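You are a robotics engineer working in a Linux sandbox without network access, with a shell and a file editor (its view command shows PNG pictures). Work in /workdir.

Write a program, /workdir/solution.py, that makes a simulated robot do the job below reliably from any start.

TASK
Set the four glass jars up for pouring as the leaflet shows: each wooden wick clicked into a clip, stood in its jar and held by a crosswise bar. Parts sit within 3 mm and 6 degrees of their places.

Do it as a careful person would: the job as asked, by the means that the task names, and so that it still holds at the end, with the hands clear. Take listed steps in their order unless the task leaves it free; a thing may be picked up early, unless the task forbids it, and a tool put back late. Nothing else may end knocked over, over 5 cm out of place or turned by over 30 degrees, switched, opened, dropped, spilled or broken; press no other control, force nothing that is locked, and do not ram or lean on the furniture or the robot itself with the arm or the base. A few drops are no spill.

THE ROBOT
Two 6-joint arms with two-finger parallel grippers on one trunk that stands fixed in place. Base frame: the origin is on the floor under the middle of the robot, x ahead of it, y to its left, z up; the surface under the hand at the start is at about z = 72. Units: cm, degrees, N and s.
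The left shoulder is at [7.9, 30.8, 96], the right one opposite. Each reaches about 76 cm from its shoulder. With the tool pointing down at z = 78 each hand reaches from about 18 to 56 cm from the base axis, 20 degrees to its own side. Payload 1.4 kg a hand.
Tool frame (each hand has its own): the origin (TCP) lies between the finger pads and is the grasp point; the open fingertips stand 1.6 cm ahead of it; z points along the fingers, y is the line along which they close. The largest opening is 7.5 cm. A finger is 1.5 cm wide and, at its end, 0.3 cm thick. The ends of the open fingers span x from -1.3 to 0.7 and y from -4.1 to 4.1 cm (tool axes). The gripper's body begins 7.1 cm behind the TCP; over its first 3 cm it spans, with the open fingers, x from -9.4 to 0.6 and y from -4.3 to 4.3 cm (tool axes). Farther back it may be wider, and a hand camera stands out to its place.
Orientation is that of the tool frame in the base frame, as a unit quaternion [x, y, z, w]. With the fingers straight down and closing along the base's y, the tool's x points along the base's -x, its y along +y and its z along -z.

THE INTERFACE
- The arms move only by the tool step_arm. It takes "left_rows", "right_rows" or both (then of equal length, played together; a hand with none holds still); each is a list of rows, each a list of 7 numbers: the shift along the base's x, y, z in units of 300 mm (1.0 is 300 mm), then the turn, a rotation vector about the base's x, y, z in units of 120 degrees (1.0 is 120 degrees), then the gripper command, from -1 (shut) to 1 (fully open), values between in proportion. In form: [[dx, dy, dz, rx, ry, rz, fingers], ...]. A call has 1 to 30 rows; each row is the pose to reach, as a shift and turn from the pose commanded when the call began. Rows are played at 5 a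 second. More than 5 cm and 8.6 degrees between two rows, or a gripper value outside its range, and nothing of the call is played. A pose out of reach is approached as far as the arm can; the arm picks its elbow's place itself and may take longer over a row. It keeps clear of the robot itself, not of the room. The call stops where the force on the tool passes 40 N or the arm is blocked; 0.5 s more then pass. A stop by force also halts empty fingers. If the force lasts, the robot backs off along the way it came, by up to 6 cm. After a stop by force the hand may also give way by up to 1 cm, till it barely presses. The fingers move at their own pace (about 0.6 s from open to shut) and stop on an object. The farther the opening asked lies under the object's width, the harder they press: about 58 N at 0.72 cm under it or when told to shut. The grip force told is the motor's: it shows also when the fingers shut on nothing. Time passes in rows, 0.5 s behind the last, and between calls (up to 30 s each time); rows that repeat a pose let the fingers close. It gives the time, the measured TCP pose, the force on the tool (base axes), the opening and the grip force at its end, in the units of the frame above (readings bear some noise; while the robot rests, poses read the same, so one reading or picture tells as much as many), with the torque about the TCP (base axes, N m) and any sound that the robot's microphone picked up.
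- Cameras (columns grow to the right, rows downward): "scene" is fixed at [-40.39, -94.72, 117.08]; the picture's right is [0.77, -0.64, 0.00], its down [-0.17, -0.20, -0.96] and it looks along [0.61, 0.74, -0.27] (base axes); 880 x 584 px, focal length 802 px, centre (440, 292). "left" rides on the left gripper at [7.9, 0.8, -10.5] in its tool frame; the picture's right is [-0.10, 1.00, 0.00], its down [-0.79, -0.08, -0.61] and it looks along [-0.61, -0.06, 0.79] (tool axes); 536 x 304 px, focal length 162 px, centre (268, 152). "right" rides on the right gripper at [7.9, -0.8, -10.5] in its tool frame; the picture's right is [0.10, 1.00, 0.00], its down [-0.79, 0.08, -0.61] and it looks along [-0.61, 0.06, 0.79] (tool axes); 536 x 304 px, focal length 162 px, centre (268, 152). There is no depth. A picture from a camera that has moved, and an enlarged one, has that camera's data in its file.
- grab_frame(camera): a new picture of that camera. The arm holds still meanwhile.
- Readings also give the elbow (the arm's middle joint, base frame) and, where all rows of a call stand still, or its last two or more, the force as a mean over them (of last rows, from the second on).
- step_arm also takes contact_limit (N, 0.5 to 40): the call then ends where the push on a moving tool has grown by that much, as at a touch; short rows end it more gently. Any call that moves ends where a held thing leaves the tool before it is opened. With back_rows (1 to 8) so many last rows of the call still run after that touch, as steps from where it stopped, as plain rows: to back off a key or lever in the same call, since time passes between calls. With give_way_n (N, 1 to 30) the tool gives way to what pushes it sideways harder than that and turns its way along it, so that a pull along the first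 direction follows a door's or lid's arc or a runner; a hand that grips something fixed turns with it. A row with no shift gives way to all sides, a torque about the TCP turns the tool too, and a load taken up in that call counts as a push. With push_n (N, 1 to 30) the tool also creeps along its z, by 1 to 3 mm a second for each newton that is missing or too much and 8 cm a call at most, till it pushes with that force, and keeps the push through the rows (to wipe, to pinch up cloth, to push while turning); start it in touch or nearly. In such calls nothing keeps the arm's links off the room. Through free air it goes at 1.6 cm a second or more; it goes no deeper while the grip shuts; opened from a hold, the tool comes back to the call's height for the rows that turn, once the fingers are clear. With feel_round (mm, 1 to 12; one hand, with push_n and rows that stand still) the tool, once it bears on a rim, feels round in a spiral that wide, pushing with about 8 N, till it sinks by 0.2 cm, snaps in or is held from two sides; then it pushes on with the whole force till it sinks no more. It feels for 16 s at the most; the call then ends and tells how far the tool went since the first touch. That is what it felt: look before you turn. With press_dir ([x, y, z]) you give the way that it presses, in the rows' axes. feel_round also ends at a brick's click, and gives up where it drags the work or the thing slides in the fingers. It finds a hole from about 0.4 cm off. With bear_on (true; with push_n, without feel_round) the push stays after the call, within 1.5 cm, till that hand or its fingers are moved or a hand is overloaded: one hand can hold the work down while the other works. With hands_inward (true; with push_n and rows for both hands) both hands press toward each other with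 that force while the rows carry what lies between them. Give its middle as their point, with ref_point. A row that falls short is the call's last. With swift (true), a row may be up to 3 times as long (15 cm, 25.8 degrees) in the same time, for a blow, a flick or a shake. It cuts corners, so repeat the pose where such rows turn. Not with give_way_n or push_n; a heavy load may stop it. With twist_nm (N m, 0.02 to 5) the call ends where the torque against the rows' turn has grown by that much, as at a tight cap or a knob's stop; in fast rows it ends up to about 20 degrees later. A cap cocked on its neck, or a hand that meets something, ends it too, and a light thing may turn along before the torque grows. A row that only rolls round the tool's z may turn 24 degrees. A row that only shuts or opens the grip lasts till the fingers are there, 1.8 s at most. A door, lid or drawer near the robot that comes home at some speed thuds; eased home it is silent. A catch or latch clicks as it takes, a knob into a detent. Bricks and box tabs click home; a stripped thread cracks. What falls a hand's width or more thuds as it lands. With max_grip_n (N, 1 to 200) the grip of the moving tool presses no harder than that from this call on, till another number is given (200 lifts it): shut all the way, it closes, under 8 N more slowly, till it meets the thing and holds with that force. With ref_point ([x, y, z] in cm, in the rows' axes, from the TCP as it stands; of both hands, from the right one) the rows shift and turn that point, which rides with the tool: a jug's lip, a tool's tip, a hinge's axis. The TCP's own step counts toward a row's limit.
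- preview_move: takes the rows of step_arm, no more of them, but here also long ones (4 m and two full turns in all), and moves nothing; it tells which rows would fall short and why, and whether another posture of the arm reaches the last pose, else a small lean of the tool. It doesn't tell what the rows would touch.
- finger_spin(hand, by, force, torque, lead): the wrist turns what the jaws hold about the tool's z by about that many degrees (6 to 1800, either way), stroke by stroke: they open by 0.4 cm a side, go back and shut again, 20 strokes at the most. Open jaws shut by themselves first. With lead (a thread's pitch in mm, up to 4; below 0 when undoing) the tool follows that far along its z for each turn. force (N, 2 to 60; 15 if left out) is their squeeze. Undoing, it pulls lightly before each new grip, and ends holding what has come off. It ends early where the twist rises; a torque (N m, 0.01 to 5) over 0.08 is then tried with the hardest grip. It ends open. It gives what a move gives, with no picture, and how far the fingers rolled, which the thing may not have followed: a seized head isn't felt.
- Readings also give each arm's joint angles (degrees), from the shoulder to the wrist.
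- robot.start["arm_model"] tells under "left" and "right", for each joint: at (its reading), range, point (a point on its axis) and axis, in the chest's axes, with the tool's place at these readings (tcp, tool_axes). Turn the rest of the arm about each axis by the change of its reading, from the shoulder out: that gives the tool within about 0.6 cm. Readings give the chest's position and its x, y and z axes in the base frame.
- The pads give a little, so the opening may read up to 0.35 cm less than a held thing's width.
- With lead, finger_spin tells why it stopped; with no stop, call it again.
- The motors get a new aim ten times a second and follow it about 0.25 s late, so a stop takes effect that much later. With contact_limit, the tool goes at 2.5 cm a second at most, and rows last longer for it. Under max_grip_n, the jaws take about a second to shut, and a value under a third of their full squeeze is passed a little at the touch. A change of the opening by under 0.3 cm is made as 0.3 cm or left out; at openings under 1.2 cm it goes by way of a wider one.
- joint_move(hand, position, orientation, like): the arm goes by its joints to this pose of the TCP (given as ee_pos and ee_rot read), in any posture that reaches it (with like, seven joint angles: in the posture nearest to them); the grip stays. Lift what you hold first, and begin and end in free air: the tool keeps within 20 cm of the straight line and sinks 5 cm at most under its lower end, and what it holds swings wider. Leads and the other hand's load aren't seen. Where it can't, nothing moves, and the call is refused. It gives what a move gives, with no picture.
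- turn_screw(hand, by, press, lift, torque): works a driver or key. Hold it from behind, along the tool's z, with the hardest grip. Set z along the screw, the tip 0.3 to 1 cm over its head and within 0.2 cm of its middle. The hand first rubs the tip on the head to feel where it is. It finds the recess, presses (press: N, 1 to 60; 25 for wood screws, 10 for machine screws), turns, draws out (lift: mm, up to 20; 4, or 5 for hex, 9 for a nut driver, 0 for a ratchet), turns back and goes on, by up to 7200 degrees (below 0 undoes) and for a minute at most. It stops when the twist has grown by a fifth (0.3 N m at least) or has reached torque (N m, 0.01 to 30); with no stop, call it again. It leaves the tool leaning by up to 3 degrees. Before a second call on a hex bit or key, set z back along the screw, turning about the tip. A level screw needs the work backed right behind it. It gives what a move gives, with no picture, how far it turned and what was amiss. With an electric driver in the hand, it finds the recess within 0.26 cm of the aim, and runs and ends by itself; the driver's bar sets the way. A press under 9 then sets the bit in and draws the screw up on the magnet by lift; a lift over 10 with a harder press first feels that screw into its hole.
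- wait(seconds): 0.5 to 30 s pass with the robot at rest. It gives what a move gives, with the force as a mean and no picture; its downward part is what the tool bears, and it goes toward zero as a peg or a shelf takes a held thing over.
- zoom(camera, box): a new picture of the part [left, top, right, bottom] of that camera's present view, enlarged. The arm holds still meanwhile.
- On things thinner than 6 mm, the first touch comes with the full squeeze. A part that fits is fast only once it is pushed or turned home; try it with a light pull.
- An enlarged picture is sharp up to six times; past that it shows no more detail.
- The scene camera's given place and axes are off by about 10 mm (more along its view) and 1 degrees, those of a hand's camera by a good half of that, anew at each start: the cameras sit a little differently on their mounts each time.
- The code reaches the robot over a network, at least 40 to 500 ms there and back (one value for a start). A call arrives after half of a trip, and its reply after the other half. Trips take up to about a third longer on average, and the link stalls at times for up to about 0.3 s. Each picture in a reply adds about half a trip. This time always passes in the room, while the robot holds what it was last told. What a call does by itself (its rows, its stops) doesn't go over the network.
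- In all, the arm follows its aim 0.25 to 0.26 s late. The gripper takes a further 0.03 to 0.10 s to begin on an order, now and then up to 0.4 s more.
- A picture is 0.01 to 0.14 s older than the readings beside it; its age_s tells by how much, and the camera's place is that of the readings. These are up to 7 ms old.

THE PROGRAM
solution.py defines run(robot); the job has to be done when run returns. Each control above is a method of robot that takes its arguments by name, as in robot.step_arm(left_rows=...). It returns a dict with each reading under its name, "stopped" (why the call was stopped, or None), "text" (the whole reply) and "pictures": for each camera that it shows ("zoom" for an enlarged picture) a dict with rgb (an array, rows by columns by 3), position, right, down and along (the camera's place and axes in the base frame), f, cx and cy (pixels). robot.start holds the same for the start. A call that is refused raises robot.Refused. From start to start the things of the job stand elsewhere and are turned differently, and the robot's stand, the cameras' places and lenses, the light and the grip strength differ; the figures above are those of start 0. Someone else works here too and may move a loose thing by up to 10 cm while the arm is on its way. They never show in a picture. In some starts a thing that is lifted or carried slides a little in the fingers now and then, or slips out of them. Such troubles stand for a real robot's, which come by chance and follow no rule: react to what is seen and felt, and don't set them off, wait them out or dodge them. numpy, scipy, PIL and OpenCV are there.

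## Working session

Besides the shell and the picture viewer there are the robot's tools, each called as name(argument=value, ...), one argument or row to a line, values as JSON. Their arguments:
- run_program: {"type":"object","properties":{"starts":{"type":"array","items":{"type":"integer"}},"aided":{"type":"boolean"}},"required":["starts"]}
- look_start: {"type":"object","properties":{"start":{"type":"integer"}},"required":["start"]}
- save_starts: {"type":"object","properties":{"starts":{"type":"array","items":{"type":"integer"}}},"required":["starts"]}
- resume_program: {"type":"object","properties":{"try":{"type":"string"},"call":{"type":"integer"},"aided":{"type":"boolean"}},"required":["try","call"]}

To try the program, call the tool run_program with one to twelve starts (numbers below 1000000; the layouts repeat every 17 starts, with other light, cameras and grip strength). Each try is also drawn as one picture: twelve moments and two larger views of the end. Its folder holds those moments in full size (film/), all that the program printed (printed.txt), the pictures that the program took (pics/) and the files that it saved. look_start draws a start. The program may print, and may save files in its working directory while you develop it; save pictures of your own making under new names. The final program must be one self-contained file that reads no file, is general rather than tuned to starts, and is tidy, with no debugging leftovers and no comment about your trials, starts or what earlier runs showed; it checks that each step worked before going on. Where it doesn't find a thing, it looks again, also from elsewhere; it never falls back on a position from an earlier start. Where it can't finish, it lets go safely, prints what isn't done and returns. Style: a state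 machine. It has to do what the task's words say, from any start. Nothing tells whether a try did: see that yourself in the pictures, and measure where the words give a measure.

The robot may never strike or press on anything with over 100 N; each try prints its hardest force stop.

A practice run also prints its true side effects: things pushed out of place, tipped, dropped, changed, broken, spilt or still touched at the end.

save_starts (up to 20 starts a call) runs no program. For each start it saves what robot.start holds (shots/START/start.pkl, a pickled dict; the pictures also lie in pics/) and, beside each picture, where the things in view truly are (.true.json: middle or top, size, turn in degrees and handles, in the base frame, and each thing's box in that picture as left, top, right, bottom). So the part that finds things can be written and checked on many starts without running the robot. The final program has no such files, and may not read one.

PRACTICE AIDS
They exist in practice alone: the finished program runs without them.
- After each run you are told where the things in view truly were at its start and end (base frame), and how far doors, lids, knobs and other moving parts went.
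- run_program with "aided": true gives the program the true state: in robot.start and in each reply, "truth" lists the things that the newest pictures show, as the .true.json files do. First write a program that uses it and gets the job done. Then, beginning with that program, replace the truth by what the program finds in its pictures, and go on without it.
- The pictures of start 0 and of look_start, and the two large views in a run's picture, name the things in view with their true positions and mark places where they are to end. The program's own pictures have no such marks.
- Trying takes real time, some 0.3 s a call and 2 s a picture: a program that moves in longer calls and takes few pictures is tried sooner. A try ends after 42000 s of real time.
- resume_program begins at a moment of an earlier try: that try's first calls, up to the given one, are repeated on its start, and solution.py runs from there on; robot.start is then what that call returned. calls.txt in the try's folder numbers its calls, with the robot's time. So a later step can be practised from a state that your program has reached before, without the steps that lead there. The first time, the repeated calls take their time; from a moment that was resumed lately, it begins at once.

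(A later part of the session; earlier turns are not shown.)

run_program(
  starts=[71,72,73,74,75,76,77,78,79,80,81,82],
)

```text
start 71: the program ran to its end; ended at 952 s after 755 calls; force stops 0; side effects: none; picture: runs/036_start71/film.png
truly, at the start (base frame, cm): pouring jig middle [36.9, 12.2, 73.4], turned -91.0 degrees; glass jar middle [31.9, 48.6, 75.8], turned -90.0 degrees; wick clip middle [40.1, -12.9, 73.4], turned -111.0 degrees; centring bar middle [29.7, -11.4, 73.6], turned 0.0 degrees; glass jar middle [31.9, 39.4, 75.8], turned -90.0 degrees; wick clip middle [38.0, -16.8, 73.4], turned 0.0 degrees; centring bar middle [29.7, -16.8, 73.6], turned 0.0 degrees; glass jar middle [40.9, 40.6, 75.8], turned -78.0 degrees; wick clip middle [39.8, -24.5, 73.4], turned 72.0 degrees; centring bar middle [29.7, -22.2, 73.6], turned 0.0 degrees; glass jar middle [41.1, 48.6, 75.8], turned -90.0 degrees; wick clip middle [36.1, -32.6, 72.6], turned 124.0 degrees; centring bar middle [26.8, -29.2, 73.2], turned -15.0 degrees; wooden wick middle [44.0, -11.3, 77.5], turned 0.0 degrees; wooden wick middle [44.0, -16.9, 77.5], turned 0.0 degrees; wooden wick middle [44.0, -22.1, 77.5], turned 0.0 degrees
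truly, at the end (base frame, cm): pouring jig middle [36.9, 12.2, 73.4], turned -91.0 degrees; glass jar middle [37.0, 16.3, 76.4], turned 128.0 degrees; wick clip middle [37.2, 24.4, 74.2], turned 177.0 degrees; centring bar middle [36.9, 16.2, 79.9], turned -2.0 degrees; glass jar middle [37.1, 24.5, 76.4], turned -91.0 degrees; wick clip middle [37.0, 16.2, 74.1], turned -1.0 degrees; centring bar middle [37.1, 24.5, 79.9], turned 176.0 degrees; glass jar middle [36.5, -0.1, 76.4], turned -180.0 degrees; wick clip middle [36.8, 8.1, 74.1], turned 0.0 degrees; centring bar middle [36.7, 8.1, 79.9], turned 180.0 degrees; glass jar middle [36.8, 8.0, 76.4], turned -152.0 degrees; wick clip middle [36.7, -0.1, 74.1], turned 179.0 degrees; centring bar middle [36.6, -0.1, 79.9], turned 178.0 degrees; wooden wick middle [37.2, 24.4, 78.4], turned -3.0 degrees; wooden wick middle [37.0, 16.2, 78.4], turned -1.0 degrees; wooden wick middle [36.8, 8.1, 78.4], turned -1.0 degrees
all four jars are set up

start 72: the program ran to its end; ended at 984 s after 731 calls; force stops 0; side effects: none; picture: runs/036_start72/film.png
truly, at the start (base frame, cm): pouring jig middle [45.7, 9.0, 73.4], turned -96.0 degrees; glass jar middle [43.1, 42.9, 75.8], turned 100.0 degrees; wick clip middle [48.8, -14.5, 73.4], turned 108.0 degrees; centring bar middle [34.4, -13.7, 73.2], turned -16.0 degrees; glass jar middle [41.9, 34.4, 75.8], turned -90.0 degrees; wick clip middle [46.7, -20.9, 73.4], turned -3.0 degrees; centring bar middle [38.5, -20.4, 73.6], turned -3.0 degrees; glass jar middle [51.1, 34.4, 75.8], turned -90.0 degrees; wick clip middle [46.4, -26.3, 73.4], turned -3.0 degrees; centring bar middle [38.1, -25.8, 73.6], turned -3.0 degrees; glass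 jar middle [51.1, 43.6, 75.8], turned -90.0 degrees; wick clip middle [46.9, -32.7, 73.4], turned 31.0 degrees; centring bar middle [40.4, -34.7, 73.2], turned 138.0 degrees; wooden wick middle [53.1, -15.7, 77.5], turned -3.0 degrees; wooden wick middle [52.7, -21.3, 77.5], turned -3.0 degrees; wooden wick middle [52.4, -26.5, 77.5], turned -3.0 degrees
truly, at the end (base frame, cm): pouring jig middle [45.7, 9.0, 73.4], turned -96.0 degrees; glass jar middle [46.1, 13.1, 76.4], turned 114.0 degrees; wick clip middle [45.4, 5.0, 74.1], turned -6.0 degrees; centring bar middle [47.0, 21.4, 79.9], turned -6.0 degrees; glass jar middle [45.2, 4.9, 76.4], turned -56.0 degrees; wick clip middle [47.1, 21.2, 74.2], turned -6.0 degrees; centring bar middle [46.1, 13.1, 79.9], turned 174.0 degrees; glass jar middle [44.4, -3.2, 76.4], turned -136.0 degrees; wick clip middle [46.2, 13.1, 74.1], turned -7.0 degrees; centring bar middle [44.5, -3.2, 79.9], turned -6.0 degrees; glass jar middle [47.0, 21.3, 76.4], turned -137.0 degrees; wick clip middle [44.4, -3.1, 74.1], turned -8.0 degrees; centring bar middle [45.2, 4.9, 79.9], turned 173.0 degrees; wooden wick middle [47.1, 21.3, 78.4], turned -7.0 degrees; wooden wick middle [46.2, 13.1, 78.4], turned -7.0 degrees; wooden wick middle [45.4, 5.0, 78.4], turned -6.0 degrees
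all four jars are set up

start 73: the program ran to its end; ended at 847 s after 705 calls; force stops 0; side effects: none; picture: runs/036_start73/film.png
truly, at the start (base frame, cm): pouring jig middle [48.7, 27.9, 73.4], turned -90.0 degrees; glass jar middle [41.9, 63.6, 75.8], turned -90.0 degrees; wick clip middle [46.2, 5.0, 73.4], turned 153.0 degrees; centring bar middle [39.7, 3.6, 73.6], turned 0.0 degrees; glass jar middle [43.0, 55.1, 75.8], turned 52.0 degrees; wick clip middle [50.3, -0.8, 73.4], turned 110.0 degrees; centring bar middle [39.7, -1.8, 73.6], turned 0.0 degrees; glass jar middle [51.1, 54.4, 75.8], turned -90.0 degrees; wick clip middle [47.4, -8.6, 73.4], turned 136.0 degrees; centring bar middle [39.7, -7.2, 73.6], turned 0.0 degrees; glass jar middle [51.1, 63.6, 75.8], turned -90.0 degrees; wick clip middle [50.7, -17.9, 72.6], turned -78.0 degrees; centring bar middle [35.3, -15.1, 73.2], turned 179.0 degrees; wooden wick middle [54.0, 3.7, 77.5], turned 0.0 degrees; wooden wick middle [54.0, -1.9, 77.5], turned 0.0 degrees; wooden wick middle [54.0, -7.1, 77.5], turned 0.0 degrees
truly, at the end (base frame, cm): pouring jig middle [48.7, 27.9, 73.4], turned -90.0 degrees; glass jar middle [48.6, 32.0, 76.4], turned -89.0 degrees; wick clip middle [48.8, 40.1, 74.1], turned 179.0 degrees; centring bar middle [48.6, 40.1, 79.9], turned -1.0 degrees; glass jar middle [48.6, 23.8, 76.4], turned -7.0 degrees; wick clip middle [48.8, 31.9, 74.2], turned 180.0 degrees; centring bar middle [48.6, 31.9, 79.9], turned -1.0 degrees; glass jar middle [48.7, 15.6, 76.4], turned -130.0 degrees; wick clip middle [48.8, 23.7, 74.1], turned 180.0 degrees; centring bar middle [48.7, 23.7, 79.9], turned 2.0 degrees; glass jar middle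 [48.6, 40.2, 76.4], turned -130.0 degrees; wick clip middle [48.8, 15.7, 74.1], turned 179.0 degrees; centring bar middle [48.7, 15.7, 79.9], turned 179.0 degrees; wooden wick middle [48.8, 40.1, 78.4], turned 0.0 degrees; wooden wick middle [48.8, 31.9, 78.4], turned 0.0 degrees; wooden wick middle [48.8, 15.7, 78.4], turned -1.0 degrees
all four jars are set up

start 74: the program ran to its end; ended at 865 s after 724 calls; force stops 0; side effects: none; picture: runs/036_start74/film.png
truly, at the start (base frame, cm): pouring jig middle [43.5, 24.9, 73.4], turned -61.0 degrees; glass jar middle [41.9, 58.6, 75.8], turned -90.0 degrees; wick clip middle [46.4, 0.6, 73.4], turned 160.0 degrees; centring bar middle [39.7, -1.4, 73.6], turned 0.0 degrees; glass jar middle [41.9, 49.4, 75.8], turned -90.0 degrees; wick clip middle [46.4, -8.4, 73.4], turned -135.0 degrees; centring bar middle [39.7, -6.8, 73.6], turned 0.0 degrees; glass jar middle [51.1, 49.4, 75.8], turned -90.0 degrees; wick clip middle [48.0, -12.2, 73.4], turned 0.0 degrees; centring bar middle [39.7, -12.2, 73.6], turned 0.0 degrees; glass jar middle [51.1, 58.6, 75.8], turned -90.0 degrees; wick clip middle [44.1, -24.3, 72.6], turned 71.0 degrees; centring bar middle [36.4, -19.6, 73.2], turned -22.0 degrees; wooden wick middle [54.0, -1.3, 77.5], turned 0.0 degrees; wooden wick middle [54.0, -6.9, 77.5], turned 0.0 degrees; wooden wick middle [54.0, -12.1, 77.5], turned 0.0 degrees
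truly, at the end (base frame, cm): pouring jig middle [43.5, 24.9, 73.4], turned -61.0 degrees; glass jar middle [41.5, 28.5, 76.4], turned 179.0 degrees; wick clip middle [37.5, 35.7, 74.1], turned -150.0 degrees; centring bar middle [37.6, 35.6, 79.9], turned 30.0 degrees; glass jar middle [45.5, 21.4, 76.4], turned -122.0 degrees; wick clip middle [41.5, 28.6, 74.1], turned 28.0 degrees; centring bar middle [41.4, 28.6, 79.9], turned 29.0 degrees; glass jar middle [49.5, 14.2, 76.4], turned -102.0 degrees; wick clip middle [45.4, 21.5, 74.2], turned -153.0 degrees; centring bar middle [45.5, 21.3, 79.9], turned 26.0 degrees; glass jar middle [37.5, 35.6, 76.4], turned 178.0 degrees; wick clip middle [49.3, 14.1, 74.1], turned -151.0 degrees; centring bar middle [49.4, 14.2, 79.9], turned 28.0 degrees; wooden wick middle [37.5, 35.7, 78.4], turned 30.0 degrees; wooden wick middle [41.5, 28.6, 78.4], turned -151.0 degrees; wooden wick middle [45.4, 21.4, 78.4], turned -151.0 degrees
all four jars are set up

start 75: the program ran to its end; ended at 1142 s after 935 calls; force stops 0; side effects: none; picture: runs/036_start75/film.png
truly, at the start (base frame, cm): pouring jig middle [49.4, 11.1, 73.4], turned -90.0 degrees; glass jar middle [41.9, 48.6, 75.8], turned -90.0 degrees; wick clip middle [48.0, -11.4, 73.4], turned 0.0 degrees; centring bar middle [39.1, -9.4, 73.2], turned -86.0 degrees; glass jar middle [43.3, 41.1, 75.8], turned 106.0 degrees; wick clip middle [48.0, -16.8, 73.4], turned 0.0 degrees; centring bar middle [39.7, -16.8, 73.6], turned 0.0 degrees; glass jar middle [51.1, 39.4, 75.8], turned -90.0 degrees; wick clip middle [48.0, -22.2, 73.4], turned 0.0 degrees; centring bar middle [36.8, -24.0, 73.2], turned -5.0 degrees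; glass jar middle [51.1, 48.6, 75.8], turned -90.0 degrees; wick clip middle [49.7, -32.3, 72.6], turned -81.0 degrees; centring bar middle [34.9, -31.3, 73.2], turned -145.0 degrees; wooden wick middle [54.0, -11.3, 77.5], turned 0.0 degrees; wooden wick middle [54.0, -16.9, 77.5], turned 0.0 degrees; wooden wick middle [54.0, -22.1, 77.5], turned 0.0 degrees
truly, at the end (base frame, cm): pouring jig middle [49.4, 11.1, 73.4], turned -90.0 degrees; glass jar middle [49.3, 23.5, 76.4], turned -130.0 degrees; wick clip middle [49.4, 23.4, 74.1], turned 0.0 degrees; centring bar middle [49.3, 23.4, 79.9], turned 0.0 degrees; glass jar middle [49.4, 7.1, 76.4], turned -14.0 degrees; wick clip middle [49.4, 15.4, 74.1], turned 0.0 degrees; centring bar middle [49.4, 15.3, 79.9], turned 0.0 degrees; glass jar middle [49.3, -1.1, 76.4], turned -150.0 degrees; wick clip middle [49.5, 7.1, 74.2], turned 180.0 degrees; centring bar middle [49.3, 7.1, 79.9], turned -1.0 degrees; glass jar middle [49.3, 15.2, 76.4], turned -90.0 degrees; wick clip middle [49.5, -1.2, 74.2], turned 0.0 degrees; centring bar middle [49.3, -1.2, 79.9], turned 180.0 degrees; wooden wick middle [49.4, 23.4, 78.4], turned -1.0 degrees; wooden wick middle [49.4, 15.4, 78.4], turned 0.0 degrees; wooden wick middle [49.4, 7.1, 78.4], turned 180.0 degrees
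the bar does not sit right
the bar does not sit right
all four jars are set up

start 76: the program ran to its end; ended at 1153 s after 900 calls; force stops 0; side effects: none; picture: runs/036_start76/film.png
truly, at the start (base frame, cm): pouring jig middle [46.3, 14.7, 73.4], turned -82.0 degrees; glass jar middle [41.6, 48.5, 75.8], turned -88.0 degrees; wick clip middle [48.0, -9.4, 73.4], turned 17.0 degrees; centring bar middle [34.2, -11.3, 73.2], turned 21.0 degrees; glass jar middle [41.9, 39.3, 75.8], turned -88.0 degrees; wick clip middle [46.0, -15.4, 73.4], turned -89.0 degrees; centring bar middle [39.7, -16.8, 73.6], turned 0.0 degrees; glass jar middle [51.1, 39.6, 75.8], turned -88.0 degrees; wick clip middle [48.0, -22.2, 73.4], turned 0.0 degrees; centring bar middle [39.7, -22.2, 73.6], turned 0.0 degrees; glass jar middle [49.2, 47.4, 75.8], turned 75.0 degrees; wick clip middle [38.2, -34.6, 72.6], turned -44.0 degrees; centring bar middle [39.7, -27.6, 73.6], turned 0.0 degrees; wooden wick middle [54.0, -11.3, 77.5], turned 0.0 degrees; wooden wick middle [54.0, -16.9, 77.5], turned 0.0 degrees; wooden wick middle [54.0, -22.1, 77.5], turned 0.0 degrees
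truly, at the end (base frame, cm): pouring jig middle [46.3, 14.7, 73.4], turned -82.0 degrees; glass jar middle [44.6, 26.8, 76.4], turned -101.0 degrees; wick clip middle [44.7, 26.7, 74.1], turned 7.0 degrees; centring bar middle [47.9, 2.4, 79.9], turned 10.0 degrees; glass jar middle [47.9, 2.5, 76.4], turned 179.0 degrees; wick clip middle [46.9, 10.7, 74.1], turned -173.0 degrees; centring bar middle [44.6, 26.8, 79.9], turned -174.0 degrees; glass jar middle [46.8, 10.6, 76.4], turned 160.0 degrees; wick clip middle [45.7, 18.7, 74.1], turned 9.0 degrees; centring bar middle [45.7, 18.7, 79.9], turned -174.0 degrees; glass jar middle [45.8, 18.8, 76.4], turned 22.0 degrees; wick clip middle [48.0, 2.5, 74.2], turned 9.0 degrees; centring bar middle [46.8, 10.6, 79.9], turned -173.0 degrees; wooden wick middle [44.7, 26.7, 78.4], turned 6.0 degrees; wooden wick middle [45.7, 18.7, 78.4], turned 10.0 degrees; wooden wick middle [46.9, 10.7, 78.4], turned 7.0 degrees
the bar does not sit right
a bar is not where it was
all four jars are set up

start 77: the program ran to its end; ended at 840 s after 729 calls; force stops 0; side effects: none; picture: runs/036_start77/film.png
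truly, at the start (base frame, cm): pouring jig middle [39.9, 16.9, 73.4], turned -98.0 degrees; glass jar middle [36.9, 53.6, 75.8], turned -90.0 degrees; wick clip middle [43.0, -6.4, 73.4], turned 0.0 degrees; centring bar middle [34.7, -6.4, 73.6], turned 0.0 degrees; glass jar middle [36.9, 44.4, 75.8], turned -90.0 degrees; wick clip middle [44.2, -12.9, 73.4], turned -48.0 degrees; centring bar middle [31.0, -12.5, 73.2], turned 4.0 degrees; glass jar middle [46.1, 44.4, 75.8], turned -90.0 degrees; wick clip middle [43.0, -17.2, 73.4], turned 0.0 degrees; centring bar middle [34.7, -17.2, 73.6], turned 0.0 degrees; glass jar middle [46.1, 53.6, 75.8], turned -90.0 degrees; wick clip middle [36.6, -28.6, 72.6], turned -12.0 degrees; centring bar middle [28.1, -26.4, 72.8], turned -84.0 degrees; wooden wick middle [49.0, -6.3, 77.5], turned 0.0 degrees; wooden wick middle [49.0, -11.9, 77.5], turned 0.0 degrees; wooden wick middle [49.0, -17.1, 77.5], turned 0.0 degrees
truly, at the end (base frame, cm): pouring jig middle [39.9, 16.9, 73.4], turned -98.0 degrees; glass jar middle [40.5, 21.0, 76.4], turned -98.0 degrees; wick clip middle [40.3, 21.0, 74.1], turned -8.0 degrees; centring bar middle [41.5, 29.2, 79.9], turned -8.0 degrees; glass jar middle [39.4, 12.9, 76.4], turned -138.0 degrees; wick clip middle [41.7, 29.1, 74.2], turned -8.0 degrees; centring bar middle [40.5, 20.9, 79.9], turned -8.0 degrees; glass jar middle [38.1, 4.7, 76.4], turned -138.0 degrees; wick clip middle [39.4, 12.8, 74.1], turned -9.0 degrees; centring bar middle [39.4, 12.8, 79.9], turned -10.0 degrees; glass jar middle [41.6, 29.1, 76.4], turned -85.0 degrees; wick clip middle [38.1, 4.7, 74.1], turned -8.0 degrees; centring bar middle [38.1, 4.6, 79.9], turned -9.0 degrees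; wooden wick middle [41.7, 29.1, 78.4], turned -9.0 degrees; wooden wick middle [40.3, 21.0, 78.4], turned -8.0 degrees; wooden wick middle [39.4, 12.8, 78.4], turned -9.0 degrees
the left arm stopped in row 9 (left hand): the held thing left the tool; the commanded pose is now the measured one
all four jars are set up

start 78: the program ran to its end; ended at 1220 s after 922 calls; force stops 0; side effects: none; picture: runs/036_start78/film.png
truly, at the start (base frame, cm): pouring jig middle [47.1, 8.1, 73.4], turned -89.0 degrees; glass jar middle [41.9, 43.6, 75.8], turned -90.0 degrees; wick clip middle [48.0, -16.4, 73.4], turned 0.0 degrees; centring bar middle [33.6, -13.0, 72.9], turned -118.0 degrees; glass jar middle [41.9, 34.4, 75.8], turned -90.0 degrees; wick clip middle [48.0, -21.8, 73.4], turned 0.0 degrees; centring bar middle [39.7, -21.8, 73.6], turned 0.0 degrees; glass jar middle [51.1, 34.4, 75.8], turned -90.0 degrees; wick clip middle [50.4, -28.2, 73.4], turned 146.0 degrees; centring bar middle [39.7, -27.2, 73.6], turned 0.0 degrees; glass jar middle [51.1, 43.6, 75.8], turned -90.0 degrees; wick clip middle [49.0, -36.6, 73.1], turned 82.0 degrees; centring bar middle [38.9, -37.9, 73.2], turned -165.0 degrees; wooden wick middle [54.0, -16.3, 77.5], turned 0.0 degrees; wooden wick middle [54.0, -21.9, 77.5], turned 0.0 degrees; wooden wick middle [54.0, -27.1, 77.5], turned 0.0 degrees
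truly, at the end (base frame, cm): pouring jig middle [47.1, 8.1, 73.4], turned -89.0 degrees; glass jar middle [47.0, 20.5, 76.4], turned -69.0 degrees; wick clip middle [47.0, 20.4, 74.1], turned 1.0 degrees; centring bar middle [46.9, 20.4, 79.9], turned 0.0 degrees; glass jar middle [47.1, 4.0, 76.4], turned -109.0 degrees; wick clip middle [47.1, 12.1, 74.1], turned 0.0 degrees; centring bar middle [47.0, 12.2, 79.9], turned -179.0 degrees; glass jar middle [47.2, -4.2, 76.4], turned -129.0 degrees; wick clip middle [47.2, 3.9, 74.1], turned 180.0 degrees; centring bar middle [47.3, -4.1, 79.9], turned -1.0 degrees; glass jar middle [47.0, 12.2, 76.4], turned -149.0 degrees; wick clip middle [47.3, -4.1, 74.1], turned -179.0 degrees; centring bar middle [47.1, 4.0, 79.9], turned -180.0 degrees; wooden wick middle [47.0, 20.4, 78.4], turned 0.0 degrees; wooden wick middle [47.1, 12.1, 78.4], turned 0.0 degrees; wooden wick middle [47.2, 3.9, 78.4], turned 0.0 degrees
the bar does not sit right
the bar does not sit right
all four jars are set up

start 79: the program ran to its end; ended at 873 s after 676 calls; force stops 0; side effects: none; picture: runs/036_start79/film.png
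truly, at the start (base frame, cm): pouring jig middle [41.3, 17.0, 73.4], turned -83.0 degrees; glass jar middle [36.9, 53.6, 75.8], turned -90.0 degrees; wick clip middle [42.9, -5.3, 73.4], turned 51.0 degrees; centring bar middle [32.9, -6.5, 73.6], turned 1.0 degrees; glass jar middle [36.9, 44.4, 75.8], turned -90.0 degrees; wick clip middle [41.3, -11.7, 73.4], turned 1.0 degrees; centring bar middle [33.0, -11.9, 73.6], turned 1.0 degrees; glass jar middle [46.1, 44.4, 75.8], turned -90.0 degrees; wick clip middle [41.4, -17.1, 73.4], turned 1.0 degrees; centring bar middle [33.1, -17.3, 73.6], turned 1.0 degrees; glass jar middle [46.1, 53.6, 75.8], turned -90.0 degrees; wick clip middle [41.7, -20.6, 73.4], turned 87.0 degrees; centring bar middle [33.4, -26.8, 73.2], turned -162.0 degrees; wooden wick middle [47.3, -11.6, 77.5], turned 1.0 degrees; wooden wick middle [47.4, -16.8, 77.5], turned 1.0 degrees; wooden wick middle [47.5, -22.4, 77.5], turned 1.0 degrees
truly, at the end (base frame, cm): pouring jig middle [41.3, 17.0, 73.4], turned -83.0 degrees; glass jar middle [40.9, 21.0, 76.4], turned -164.0 degrees; wick clip middle [39.9, 29.2, 74.1], turned 7.0 degrees; centring bar middle [40.8, 21.1, 79.9], turned 7.0 degrees; glass jar middle [41.9, 12.9, 76.4], turned -123.0 degrees; wick clip middle [40.7, 21.1, 74.1], turned 7.0 degrees; centring bar middle [39.8, 29.2, 79.9], turned 8.0 degrees; glass jar middle [42.8, 4.8, 76.4], turned -123.0 degrees; wick clip middle [42.9, 4.8, 74.1], turned 7.0 degrees; centring bar middle [41.9, 13.0, 79.9], turned 7.0 degrees; glass jar middle [39.8, 29.2, 76.4], turned -163.0 degrees; wick clip middle [41.9, 13.0, 74.1], turned 7.0 degrees; centring bar middle [42.9, 4.8, 79.9], turned -172.0 degrees; wooden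 wick middle [39.9, 29.2, 78.4], turned 7.0 degrees; wooden wick middle [40.7, 21.1, 78.4], turned 7.0 degrees; wooden wick middle [41.9, 13.0, 78.4], turned 7.0 degrees
all four jars are set up

start 80: the program ran to its end; ended at 926 s after 642 calls; force stops 0; side effects: none; picture: runs/036_start80/film.png
truly, at the start (base frame, cm): pouring jig middle [40.2, 26.2, 73.4], turned 74.0 degrees; glass jar middle [36.9, 63.6, 75.8], turned -90.0 degrees; wick clip middle [43.0, 3.6, 73.4], turned 0.0 degrees; centring bar middle [27.9, 5.8, 72.8], turned 86.0 degrees; glass jar middle [36.9, 54.4, 75.8], turned -90.0 degrees; wick clip middle [43.0, -1.8, 73.4], turned 0.0 degrees; centring bar middle [34.7, -1.8, 73.6], turned 0.0 degrees; glass jar middle [46.1, 54.4, 75.8], turned -90.0 degrees; wick clip middle [45.4, -5.1, 73.4], turned 95.0 degrees; centring bar middle [34.7, -7.2, 73.6], turned 0.0 degrees; glass jar middle [46.1, 63.6, 75.8], turned -90.0 degrees; wick clip middle [46.3, -19.5, 72.6], turned -172.0 degrees; centring bar middle [39.3, -14.3, 73.2], turned -108.0 degrees; wooden wick middle [49.0, 3.7, 77.5], turned 0.0 degrees; wooden wick middle [49.0, -1.9, 77.5], turned 0.0 degrees; wooden wick middle [49.0, -7.1, 77.5], turned 0.0 degrees
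truly, at the end (base frame, cm): pouring jig middle [40.2, 26.2, 73.4], turned 74.0 degrees; glass jar middle [41.3, 30.1, 76.4], turned -65.0 degrees; wick clip middle [43.6, 38.0, 74.1], turned -15.0 degrees; centring bar middle [39.1, 22.1, 79.9], turned 165.0 degrees; glass jar middle [36.9, 14.4, 76.4], turned -125.0 degrees; wick clip middle [41.1, 30.1, 74.2], turned -15.0 degrees; centring bar middle [43.5, 38.1, 79.9], turned -15.0 degrees; glass jar middle [39.1, 22.2, 76.4], turned -66.0 degrees; wick clip middle [39.2, 22.2, 74.1], turned 164.0 degrees; centring bar middle [41.4, 30.1, 79.9], turned -15.0 degrees; glass jar middle [43.5, 38.0, 76.4], turned -106.0 degrees; wick clip middle [37.0, 14.3, 74.1], turned -15.0 degrees; centring bar middle [36.9, 14.4, 79.9], turned -16.0 degrees; wooden wick middle [43.6, 38.0, 78.4], turned -16.0 degrees; wooden wick middle [41.2, 30.1, 78.4], turned -15.0 degrees; wooden wick middle [39.2, 22.2, 78.4], turned -16.0 degrees
all four jars are set up

start 81: the program ran to its end; ended at 1501 s after 1306 calls; force stops 0; side effects: none; picture: runs/036_start81/film.png
truly, at the start (base frame, cm): pouring jig middle [49.6, 7.6, 73.4], turned -104.0 degrees; glass jar middle [46.9, 43.6, 75.8], turned -90.0 degrees; wick clip middle [51.6, -16.6, 73.4], turned 0.0 degrees; centring bar middle [43.3, -16.6, 73.6], turned 0.0 degrees; glass jar middle [46.9, 34.4, 75.8], turned -90.0 degrees; wick clip middle [51.6, -22.0, 73.4], turned 0.0 degrees; centring bar middle [43.3, -22.0, 73.6], turned 0.0 degrees; glass jar middle [56.1, 34.4, 75.8], turned -90.0 degrees; wick clip middle [51.6, -27.4, 73.4], turned 0.0 degrees; centring bar middle [43.3, -27.4, 73.6], turned 0.0 degrees;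 glass jar middle [56.1, 43.6, 75.8], turned -90.0 degrees; wick clip middle [51.6, -32.8, 73.4], turned 0.0 degrees; centring bar middle [46.9, -34.3, 73.2], turned -76.0 degrees; wooden wick middle [57.6, -16.5, 77.5], turned 0.0 degrees; wooden wick middle [57.6, -22.1, 77.5], turned 0.0 degrees; wooden wick middle [57.6, -27.3, 77.5], turned 0.0 degrees
truly, at the end (base frame, cm): pouring jig middle [49.6, 7.6, 73.4], turned -104.0 degrees; glass jar middle [50.6, 11.7, 76.4], turned -145.0 degrees; wick clip middle [52.8, 19.4, 74.1], turned -15.0 degrees; centring bar middle [46.7, -4.2, 79.9], turned -13.0 degrees; glass jar middle [46.6, -4.3, 76.4], turned -85.0 degrees; wick clip middle [50.7, 11.6, 74.1], turned -15.0 degrees; centring bar middle [38.4, -6.1, 72.8], turned 90.0 degrees; glass jar middle [48.6, 3.7, 76.4], turned -105.0 degrees; wick clip middle [48.5, 3.7, 74.1], turned -14.0 degrees; centring bar middle [48.6, 3.7, 79.9], turned -14.0 degrees; glass jar middle [52.6, 19.5, 76.4], turned -125.0 degrees; wick clip middle [46.7, -4.2, 74.1], turned -15.0 degrees; centring bar middle [46.9, -34.3, 73.2], turned -76.0 degrees; wooden wick middle [52.8, 19.4, 78.4], turned -15.0 degrees; wooden wick middle [50.7, 11.6, 78.4], turned -15.0 degrees; wooden wick middle [48.5, 3.7, 78.4], turned -14.0 degrees
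the bar does not come down on the table
the bar does not come down on the table
the bar does not come down on the table
the bar does not come down on the table
the bar does not come down on the table
the bar does not come down on the table
the bar does not come down on the table
the bar does not come down on the table
the bar does not come down on the table
not done: bar at pocket 1, bar at pocket 2

start 82: the program ran to its end; ended at 962 s after 739 calls; force stops 0; side effects: none; picture: runs/036_start82/film.png
truly, at the start (base frame, cm): pouring jig middle [48.7, 9.4, 73.4], turned -97.0 degrees; glass jar middle [46.9, 43.6, 75.8], turned -90.0 degrees; centring bar middle [40.9, -16.6, 73.2], turned -177.0 degrees; glass jar middle [46.9, 34.4, 75.8], turned -90.0 degrees; wick clip middle [51.7, -23.0, 73.4], turned 106.0 degrees; centring bar middle [44.7, -21.8, 73.6], turned 0.0 degrees; glass jar middle [56.1, 34.4, 75.8], turned -90.0 degrees; wick clip middle [53.0, -27.2, 73.4], turned 0.0 degrees; centring bar middle [44.7, -27.2, 73.6], turned 0.0 degrees; glass jar middle [56.1, 43.6, 75.8], turned -90.0 degrees; wick clip middle [45.7, -38.1, 72.6], turned 153.0 degrees; centring bar middle [42.9, -33.2, 73.6], turned 0.0 degrees; wooden wick middle [59.0, -16.3, 77.5], turned 0.0 degrees; wooden wick middle [59.0, -21.9, 77.5], turned 0.0 degrees; wooden wick middle [59.0, -27.1, 77.5], turned 0.0 degrees; wooden wick middle [59.0, -32.7, 77.5], turned 0.0 degrees
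truly, at the end (base frame, cm): pouring jig middle [48.7, 9.4, 73.4], turned -97.0 degrees; glass jar middle [49.2, 13.5, 76.4], turned -97.0 degrees; wick clip middle [50.2, 21.6, 74.1], turned -6.0 degrees; centring bar middle [47.2, -2.8, 79.9], turned 173.0 degrees; glass jar middle [47.2, -2.7, 76.4], turned -137.0 degrees; wick clip middle [48.3, 5.4, 74.1], turned 173.0 degrees; centring bar middle [50.2, 21.6, 79.9], turned 173.0 degrees; glass jar middle [48.2, 5.4, 76.4], turned -157.0 degrees; wick clip middle [49.3, 13.6, 74.1], turned 173.0 degrees; centring bar middle [49.2, 13.5, 79.9], turned 173.0 degrees; glass jar middle [50.1, 21.6, 76.4], turned -118.0 degrees; wick clip middle [47.2, -2.7, 74.1], turned 173.0 degrees; centring bar middle [48.2, 5.4, 79.9], turned -7.0 degrees; wooden wick middle [50.2, 21.6, 78.4], turned -7.0 degrees; wooden wick middle [49.3, 13.6, 78.4], turned 173.0 degrees; wooden wick middle [48.3, 5.4, 78.4], turned -7.0 degrees
a bar is not where it was
all four jars are set up
```

```bash
cd /workdir && n=$(grep -n TROUBLE runs/036_start81/dbg.txt | head -1 | cut -d: -f1); sed -n "$((n-62)),$((n+50))p" runs/036_start81/dbg.txt | cut -c1-185 | grep -v " trim \|  miss "; grep -n "chosen\|TROUBLE" runs/036_start81/dbg.txt | tail -32 | cut -c1-150
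```

```text
[269 c536] anchor right jig 0.66 301 [ 0.01 -0.03  0.04 -0.05 -0.18 -0.01] fix [-0.02  0.94  0.15 -4.22  0.05  2.36]
[269 c536] steer 0.03 [ 0.02 -0.02]
[270 c538] anchor right jig 0.65 299 [-0.04  0.08  0.02  0.11 -0.14  0.07] fix [-0.01  0.92  0.19 -4.35  0.18  2.34]
[271 c539] load clipped wick 0.59 259 [ 0.06 -0.01 -0.04  0.28 -0.14 -0.01] in hand [ 0.12  0.01 -0.09 -0.62  0.91  0.03] width 0.02
[271 c539] landed [ 0.2   0.04  0.23  0.58 -0.52 -0.04] [-5.8 -4.7  3.8]
[271 c539] grounded [0.35 0.01]
[272 c541] anchor right jig 0.66 301 [ 0.03 -0.05 -0.08 -0.01  0.12 -0.03] fix [-0.05  0.99  0.21 -4.55  0.14  2.27]
[272 c541] steer 0.22 [-0.06 -0.21]
[273 c546] anchor right jig 0.66 304 [ 0.03 -0.06 -0.   -0.01  0.07 -0.06] fix [-0.02  0.94  0.12 -4.43  0.1   2.32]
[273 c546] steer 0.03 [0.03 0.01]
[274 c548] anchor right jig 0.66 300 [ 0.05 -0.    0.    0.03 -0.12 -0.03] fix [ 0.01  0.88  0.12 -4.35  0.08  2.38]
[275 c549] load clipped wick 0.6 260 [-0.01  0.    0.01 -0.01  0.02 -0.06] in hand [ 0.07  0.01  0.16 -0.59  0.92  0.08] width 0.02
[275 c549] landed [ 0.03  0.02  0.02 -0.08  0.42 -0.23] [-3.8 -3.6  3. ]
[275 c549] grounded [0.04 0.01]
[275 c552] == inspect 654.4
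[275 c552] travel right [ 45.65  -9.39  88.08  -5.99 -19.36 -14.89] height 88.08 q [ 28.  38.  75.  56. 105.  39.]
[276 c554] anchor right jig 0.64 311 [ 0.05  0.13  0.16 -0.04  0.13  0.07] fix [ 0.05  0.88  0.12 -4.46  0.13  2.4 ]
[276 c555]   flatten 0.57 0.53 [ 47.    -4.27  73.71  -0.1    0.23 -15.8 ] [ 47.09  -4.25  73.55  -0.15   0.3  -16.03]
[277 c555] find clipped wick 0.57 0 [-0.02 -0.02 -0.02 -0.13  0.   -0.94] at [ 47.09  -4.25  73.55  -0.15   0.3  -16.03]
[277 c555] RESULT clipped wick 3 [0.11 0.01 0.  ] 0.33 -1.18 True
[277 c555] == choose 656.6
[277 c555] chosen 0 right bar 4.78 [ 43.6  -22.09  72.8   -0.01  -0.04  -0.34] lean 20.0
[277 c555] == fetch 656.6
[277 c555] travel right [ 43.29 -22.09  79.5   -0.13 -19.63  -0.33] height 79.5 q [ 11.  31. 110.  24.  94.   9.]
[278 c557] anchor right mat 0.63 197 [ 0.01 -0.82  0.35  0.5  -1.3   0.23] fix [ 0.1   1.01  0.29 -4.34  0.09  2.34]
[278 c558]   flatten 0.73 0.75 [ 43.59 -22.12  72.85  -0.72   0.23  -0.29] [ 43.64 -22.1   72.8   -0.09   0.    -0.32]
[279 c558] find bar 0.75 0 [ 0.04 -0.01  0.   -0.08  0.04  0.02] at [ 43.64 -22.1   72.8   -0.09   0.    -0.32]
[279 c560]   flatten 0.71 0.7 [ 43.57 -22.13  72.92   0.55   0.31  -0.3 ] [ 43.67 -22.14  72.8    0.    -0.11  -0.4 ]
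[280 c560] find bar 0.71 0 [ 0.03 -0.04  0.    0.09 -0.12 -0.08] at [ 43.67 -22.14  72.8    0.    -0.11  -0.4 ]
[280 c562]   flatten 0.66 0.66 [ 43.63 -22.12  72.78  -0.02  -0.01  -0.41] [ 43.6  -22.12  72.8   -0.01   0.05  -0.44]
[281 c562] find bar 0.66 0 [-0.07  0.02 -0.   -0.01  0.16 -0.04] at [ 43.6  -22.12  72.8   -0.01   0.05  -0.44]
[281 c562] steer 0.1 [-0.1  -0.02]
[281 c562] grasp error [-0.1  -0.02 -0.21 -0.17  0.11  0.05]
[281 c564] == deliver 669.9
[282 c565] load bar 0.7 82 [ 0.06 -0.   -0.04  0.05 -0.22 -0.2 ] in hand [-0.21 -0.   -0.1   0.02 -0.33  0.21] width 2.13
[282 c565] seating inf
[282 c565] relaying 0.31
[282 c565] == set_down 669.9
[282 c565] travel right [40.02  8.91 76.43 16.63 -9.76 59.74] height 88.43 q [ 49.  64.  56.  46.  87. -12.]
[283 c568] anchor right jig 0.45 148 [-1.24  0.35  0.08 -2.8   3.   -0.73] fix [ 0.1   0.19  0.64 -5.73 -0.24  2.18]
[284 c569] anchor right mat 0.0 0 [ 0.  0.  0.  0.  0. -0.] fix [ 0.1   0.19  0.64 -5.73 -0.24  2.18]
[285 c570] load bar 0.75 81 [ 0.02  0.05 -0.03  0.17  0.21  0.26] in hand [-0.25  0.01 -0.06 -0.32 -0.38  0.06] width 2.13
[286 c572] anchor right jig 0.35 131 [-1.97 -0.97 -0.28 -2.12 -0.62  2.66] fix [ 0.1   0.19  0.64 -5.73 -0.24  2.18]
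[287 c573] anchor right mat 0.0 0 [ 0.  0.  0.  0. -0. -0.] fix [ 0.1   0.19  0.64 -5.73 -0.24  2.18]
[287 c573] steer 0.32 [-0.2  -0.26]
[288 c575] anchor right jig 0.49 124 [-1.17  0.32 -0.22 -2.5   1.82 -0.47] fix [ 0.1   0.19  0.64 -5.73 -0.24  2.18]
[289 c576] anchor right mat 0.0 0 [ 0.  0.  0.  0.  0. -0.] fix [ 0.1   0.19  0.64 -5.73 -0.24  2.18]
[290 c577] load bar 0.74 81 [-0.   -0.02  0.03  0.41 -0.39  0.03] in hand [-0.24  0.   -0.09 -0.21 -0.92 -0.01] width 2.13
[290 c577] landed [ 0.03  0.01  0.84  0.5  -0.4  -0.03] [-7.4 -8.3  5.8]
[290 c577] TROUBLE the bar does not come down on the table
[290 c577] == recover 684.1
[291 c580] load bar 0.74 82 [ 0.02  0.05 -0.03  0.29 -0.11 -0.05] in hand [-0.28  0.   -0.04 -0.25 -1.23  0.05] width 2.13
[291 c580] == resume 688.4
[291 c580] == deliver 688.4
[292 c581] load bar 0.73 81 [ 0.01  0.01 -0.01  0.05 -0.07 -0.  ] in hand [-0.29  0.   -0.03 -0.21 -1.3   0.05] width 2.13
[292 c581] seating inf
[292 c581] relaying 0.35
[292 c581] == set_down 688.4
[292 c581] travel right [38.73  5.8  76.48 18.36 -0.37 89.56] height 77.98 q [ 47.  59.  67.  46.  78. -43.]
[293 c583] anchor right jig 0.39 200 [-1.22 -1.22 -0.26 -1.22 -1.46  0.12] fix [ 0.1   0.19  0.64 -5.73 -0.24  2.18]
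[294 c584] anchor right mat 0.0 0 [ 0.  0.  0.  0.  0. -0.] fix [ 0.1   0.19  0.64 -5.73 -0.24  2.18]
[295 c585] load bar 0.65 81 [ 0.01 -0.05  0.04 -0.27 -0.08 -0.16] in hand [-0.25 -0.01 -0.09 -0.09 -1.03  0.17] width 2.13
[296 c587] anchor right jig 0.34 157 [-0.17 -0.58  0.09 -0.22  1.24  0.18] fix [ 0.1   0.19  0.64 -5.73 -0.24  2.18]
[297 c588] anchor right mat 0.0 0 [0. 0. 0. 0. 0. 0.] fix [ 0.1   0.19  0.64 -5.73 -0.24  2.18]
[297 c588] steer 0.23 [-0.03 -0.23]
[298 c590] anchor right jig 0.41 163 [-2.12 -1.16  0.3  -0.28  2.74 -0.18] fix [ 0.1   0.19  0.64 -5.73 -0.24  2.18]
[299 c591] anchor right mat 0.0 0 [0. 0. 0. 0. 0. 0.] fix [ 0.1   0.19  0.64 -5.73 -0.24  2.18]
[300 c592] load bar 0.68 81 [-0.01  0.01  0.02  1.02  0.2   0.18] in hand [-0.27 -0.   -0.11 -0.34 -2.06  0.07] width 2.13
[300 c592] landed [ 0.22  0.05  0.77  1.19 -0.    0.33] [-7.3 -7.3  7.7]
[300 c592] TROUBLE the bar does not come down on the table
[300 c592] == recover 697.9
[301 c595] load bar 0.68 81 [ 0.01  0.03 -0.03  0.07 -0.24 -0.09] in hand [-0.29 -0.01 -0.07 -0.08 -2.13  0.07] width 2.13
[301 c595] == resume 702.2
[301 c595] == deliver 702.2
[302 c596] load bar 0.67 81 [ 0.    0.    0.    0.04 -0.01 -0.01] in hand [-0.3  -0.01 -0.07 -0.06 -2.17  0.08] width 2.13
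[302 c596] seating inf
[302 c596] relaying 0.36
[302 c596] == set_down 702.2
[302 c596] travel right [38.7   2.83 76.45 17.55 -0.21 89.6 ] height 77.95 q [ 45.  54.  75.  43.  78. -46.]
[303 c598] anchor right jig 0.43 199 [-1.41 -0.18 -0.11 -0.64 -0.77 -0.27] fix [ 0.1   0.19  0.64 -5.73 -0.24  2.18]
[304 c599] anchor right mat 0.0 0 [ 0.  0.  0.  0.  0. -0.] fix [ 0.1   0.19  0.64 -5.73 -0.24  2.18]
[305 c600] load bar 0.66 81 [ 0.   -0.04  0.02 -0.11  0.06  0.03] in hand [-0.27 -0.01 -0.1  -0.13 -2.06  0.07] width 2.13
[306 c602] anchor right jig 0.37 153 [-0.92  0.39 -0.15 -1.12  0.22 -4.07] fix [ 0.1   0.19  0.64 -5.73 -0.24  2.18]
[307 c603] anchor right mat 0.0 0 [ 0.  0.  0.  0.  0. -0.] fix [ 0.1   0.19  0.64 -5.73 -0.24  2.18]
[307 c603] steer 0.3 [-0.14 -0.26]
[308 c605] anchor right jig 0.4 164 [-0.89 -1.11 -0.07  0.02 -1.42  0.02] fix [ 0.1   0.19  0.64 -5.73 -0.24  2.18]
[309 c606] anchor right mat 0.0 0 [ 0.  0.  0.  0.  0. -0.] fix [ 0.1   0.19  0.64 -5.73 -0.24  2.18]
[310 c607] load bar 0.67 81 [-0.    0.04 -0.01  1.18 -0.05  0.09] in hand [-0.31 -0.   -0.09 -0.12 -3.23 -0.02] width 2.13
[310 c607] landed [ 0.1   0.04  0.69  1.1  -0.22  0.07] [-4.9 -4.5  8.5]
[310 c607] TROUBLE the bar does not come down on the table
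[310 c607] == recover 710.6
[311 c610] load bar 0.67 82 [ 0.    0.02 -0.01  0.07 -0.05 -0.01] in hand [-0.32 -0.01 -0.08 -0.08 -3.3  -0.03] width 2.13
[311 c610] == resume 715.0
929:[322 c625] TROUBLE the bar does not come down on the table
956:[334 c643] TROUBLE the bar does not come down on the table
984:[346 c662] TROUBLE the bar does not come down on the table
1011:[358 c680] TROUBLE the bar does not come down on the table
1038:[370 c698] TROUBLE the bar does not come down on the table
1065:[382 c716] TROUBLE the bar does not come down on the table
1090:[390 c732] chosen 0 right bar 5.01 [ 43.56 -27.45  72.8   -0.03  -0.03  -0.26] lean 12.0
1126:[401 c754] chosen 0 right bar 4.88 [ 47.14 -26.76  72.8   -0.02  -0.04  -0.28] lean 20.0
1162:[412 c776] chosen 0 right bar 4.88 [ 47.36 -26.97  72.68  -0.41  -0.79  -0.59] lean 20.0
1195:[422 c796] chosen 0 right bar 4.89 [ 47.17 -27.    72.7   -0.66  -0.76  -0.8 ] lean 20.0
1232:[433 c818] chosen 0 right bar 4.88 [ 47.26 -26.89  72.7   -0.29  -0.82  -0.59] lean 20.0
1269:[444 c840] chosen 0 right bar 4.88 [ 47.13 -26.8   72.8    0.01  -0.14  -0.25] lean 20.0
1302:[454 c860] chosen 0 right bar 4.88 [ 47.24 -26.79  72.72  -0.45  -0.65  -0.26] lean 20.0
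1339:[465 c882] chosen 1 right bar 4.56 [ 47.19 -27.06  72.8    0.02  -0.07  -0.47] lean 20.0
1372:[475 c902] chosen 1 right bar 4.56 [ 47.11 -26.95  72.8    0.02  -0.11  -0.54] lean 20.0
1405:[485 c922] chosen 1 right bar 4.56 [ 47.17 -26.89  72.74  -0.33  -0.78  -0.5 ] lean 20.0
1438:[495 c942] chosen 1 right bar 4.56 [ 47.1  -26.87  72.8    0.02  -0.04  -0.47] lean 20.0
1475:[506 c964] chosen 1 right bar 4.56 [ 47.28 -26.84  72.69  -0.12  -0.82  -0.38] lean 20.0
1508:[516 c984] chosen 1 right bar 4.56 [ 47.13 -26.94  72.72  -0.65  -0.67  -0.6 ] lean 20.0
1541:[526 c1004] chosen 1 right bar 4.56 [ 47.19 -26.93  72.72  -0.33  -0.68  -0.49] lean 20.0
1578:[537 c1026] chosen 1 right bar 4.55 [ 47.06 -26.8   72.73  -0.25  -0.67  -0.4 ] lean 20.0
1611:[547 c1046] chosen 1 right bar 4.56 [ 47.32 -26.99  72.73  -0.5   -0.71  -0.64] lean 20.0
1644:[557 c1066] chosen 1 right bar 4.55 [ 47.25 -26.83  72.7   -0.39  -0.67  -0.43] lean 20.0
1677:[567 c1086] chosen 1 right bar 4.56 [ 47.19 -26.86  72.7   -0.27  -0.65  -0.4 ] lean 20.0
1710:[577 c1106] chosen 1 right bar 4.56 [ 46.96 -26.86  72.8    0.02  -0.04  -0.16] lean 20.0
1747:[588 c1128] chosen 1 right bar 4.56 [ 47.28 -26.86  72.71  -0.4   -0.76  -0.43] lean 20.0
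1780:[598 c1148] chosen 1 right bar 4.56 [ 47.17 -26.96  72.7   -0.18  -0.63  -0.61] lean 20.0
1813:[608 c1168] chosen 1 right bar 4.56 [ 47.26 -26.9   72.8    0.02  -0.08  -0.46] lean 20.0
1846:[618 c1188] chosen 1 right bar 4.56 [ 47.27 -26.96  72.7   -0.33  -0.74  -0.44] lean 20.0
1879:[628 c1208] chosen 1 right bar 4.56 [ 47.09 -26.87  72.74  -0.31  -0.75  -0.23] lean 20.0
1912:[638 c1228] chosen 2 right bar 2.96 [ 47.23 -26.8   72.73  -0.53  -0.74  -0.32] lean 28.0
1974:[656 c1265] chosen 3 right bar 1.64 [ 43.83 -16.31  72.4    9.92  -1.53  -0.26] lean 20.0
```

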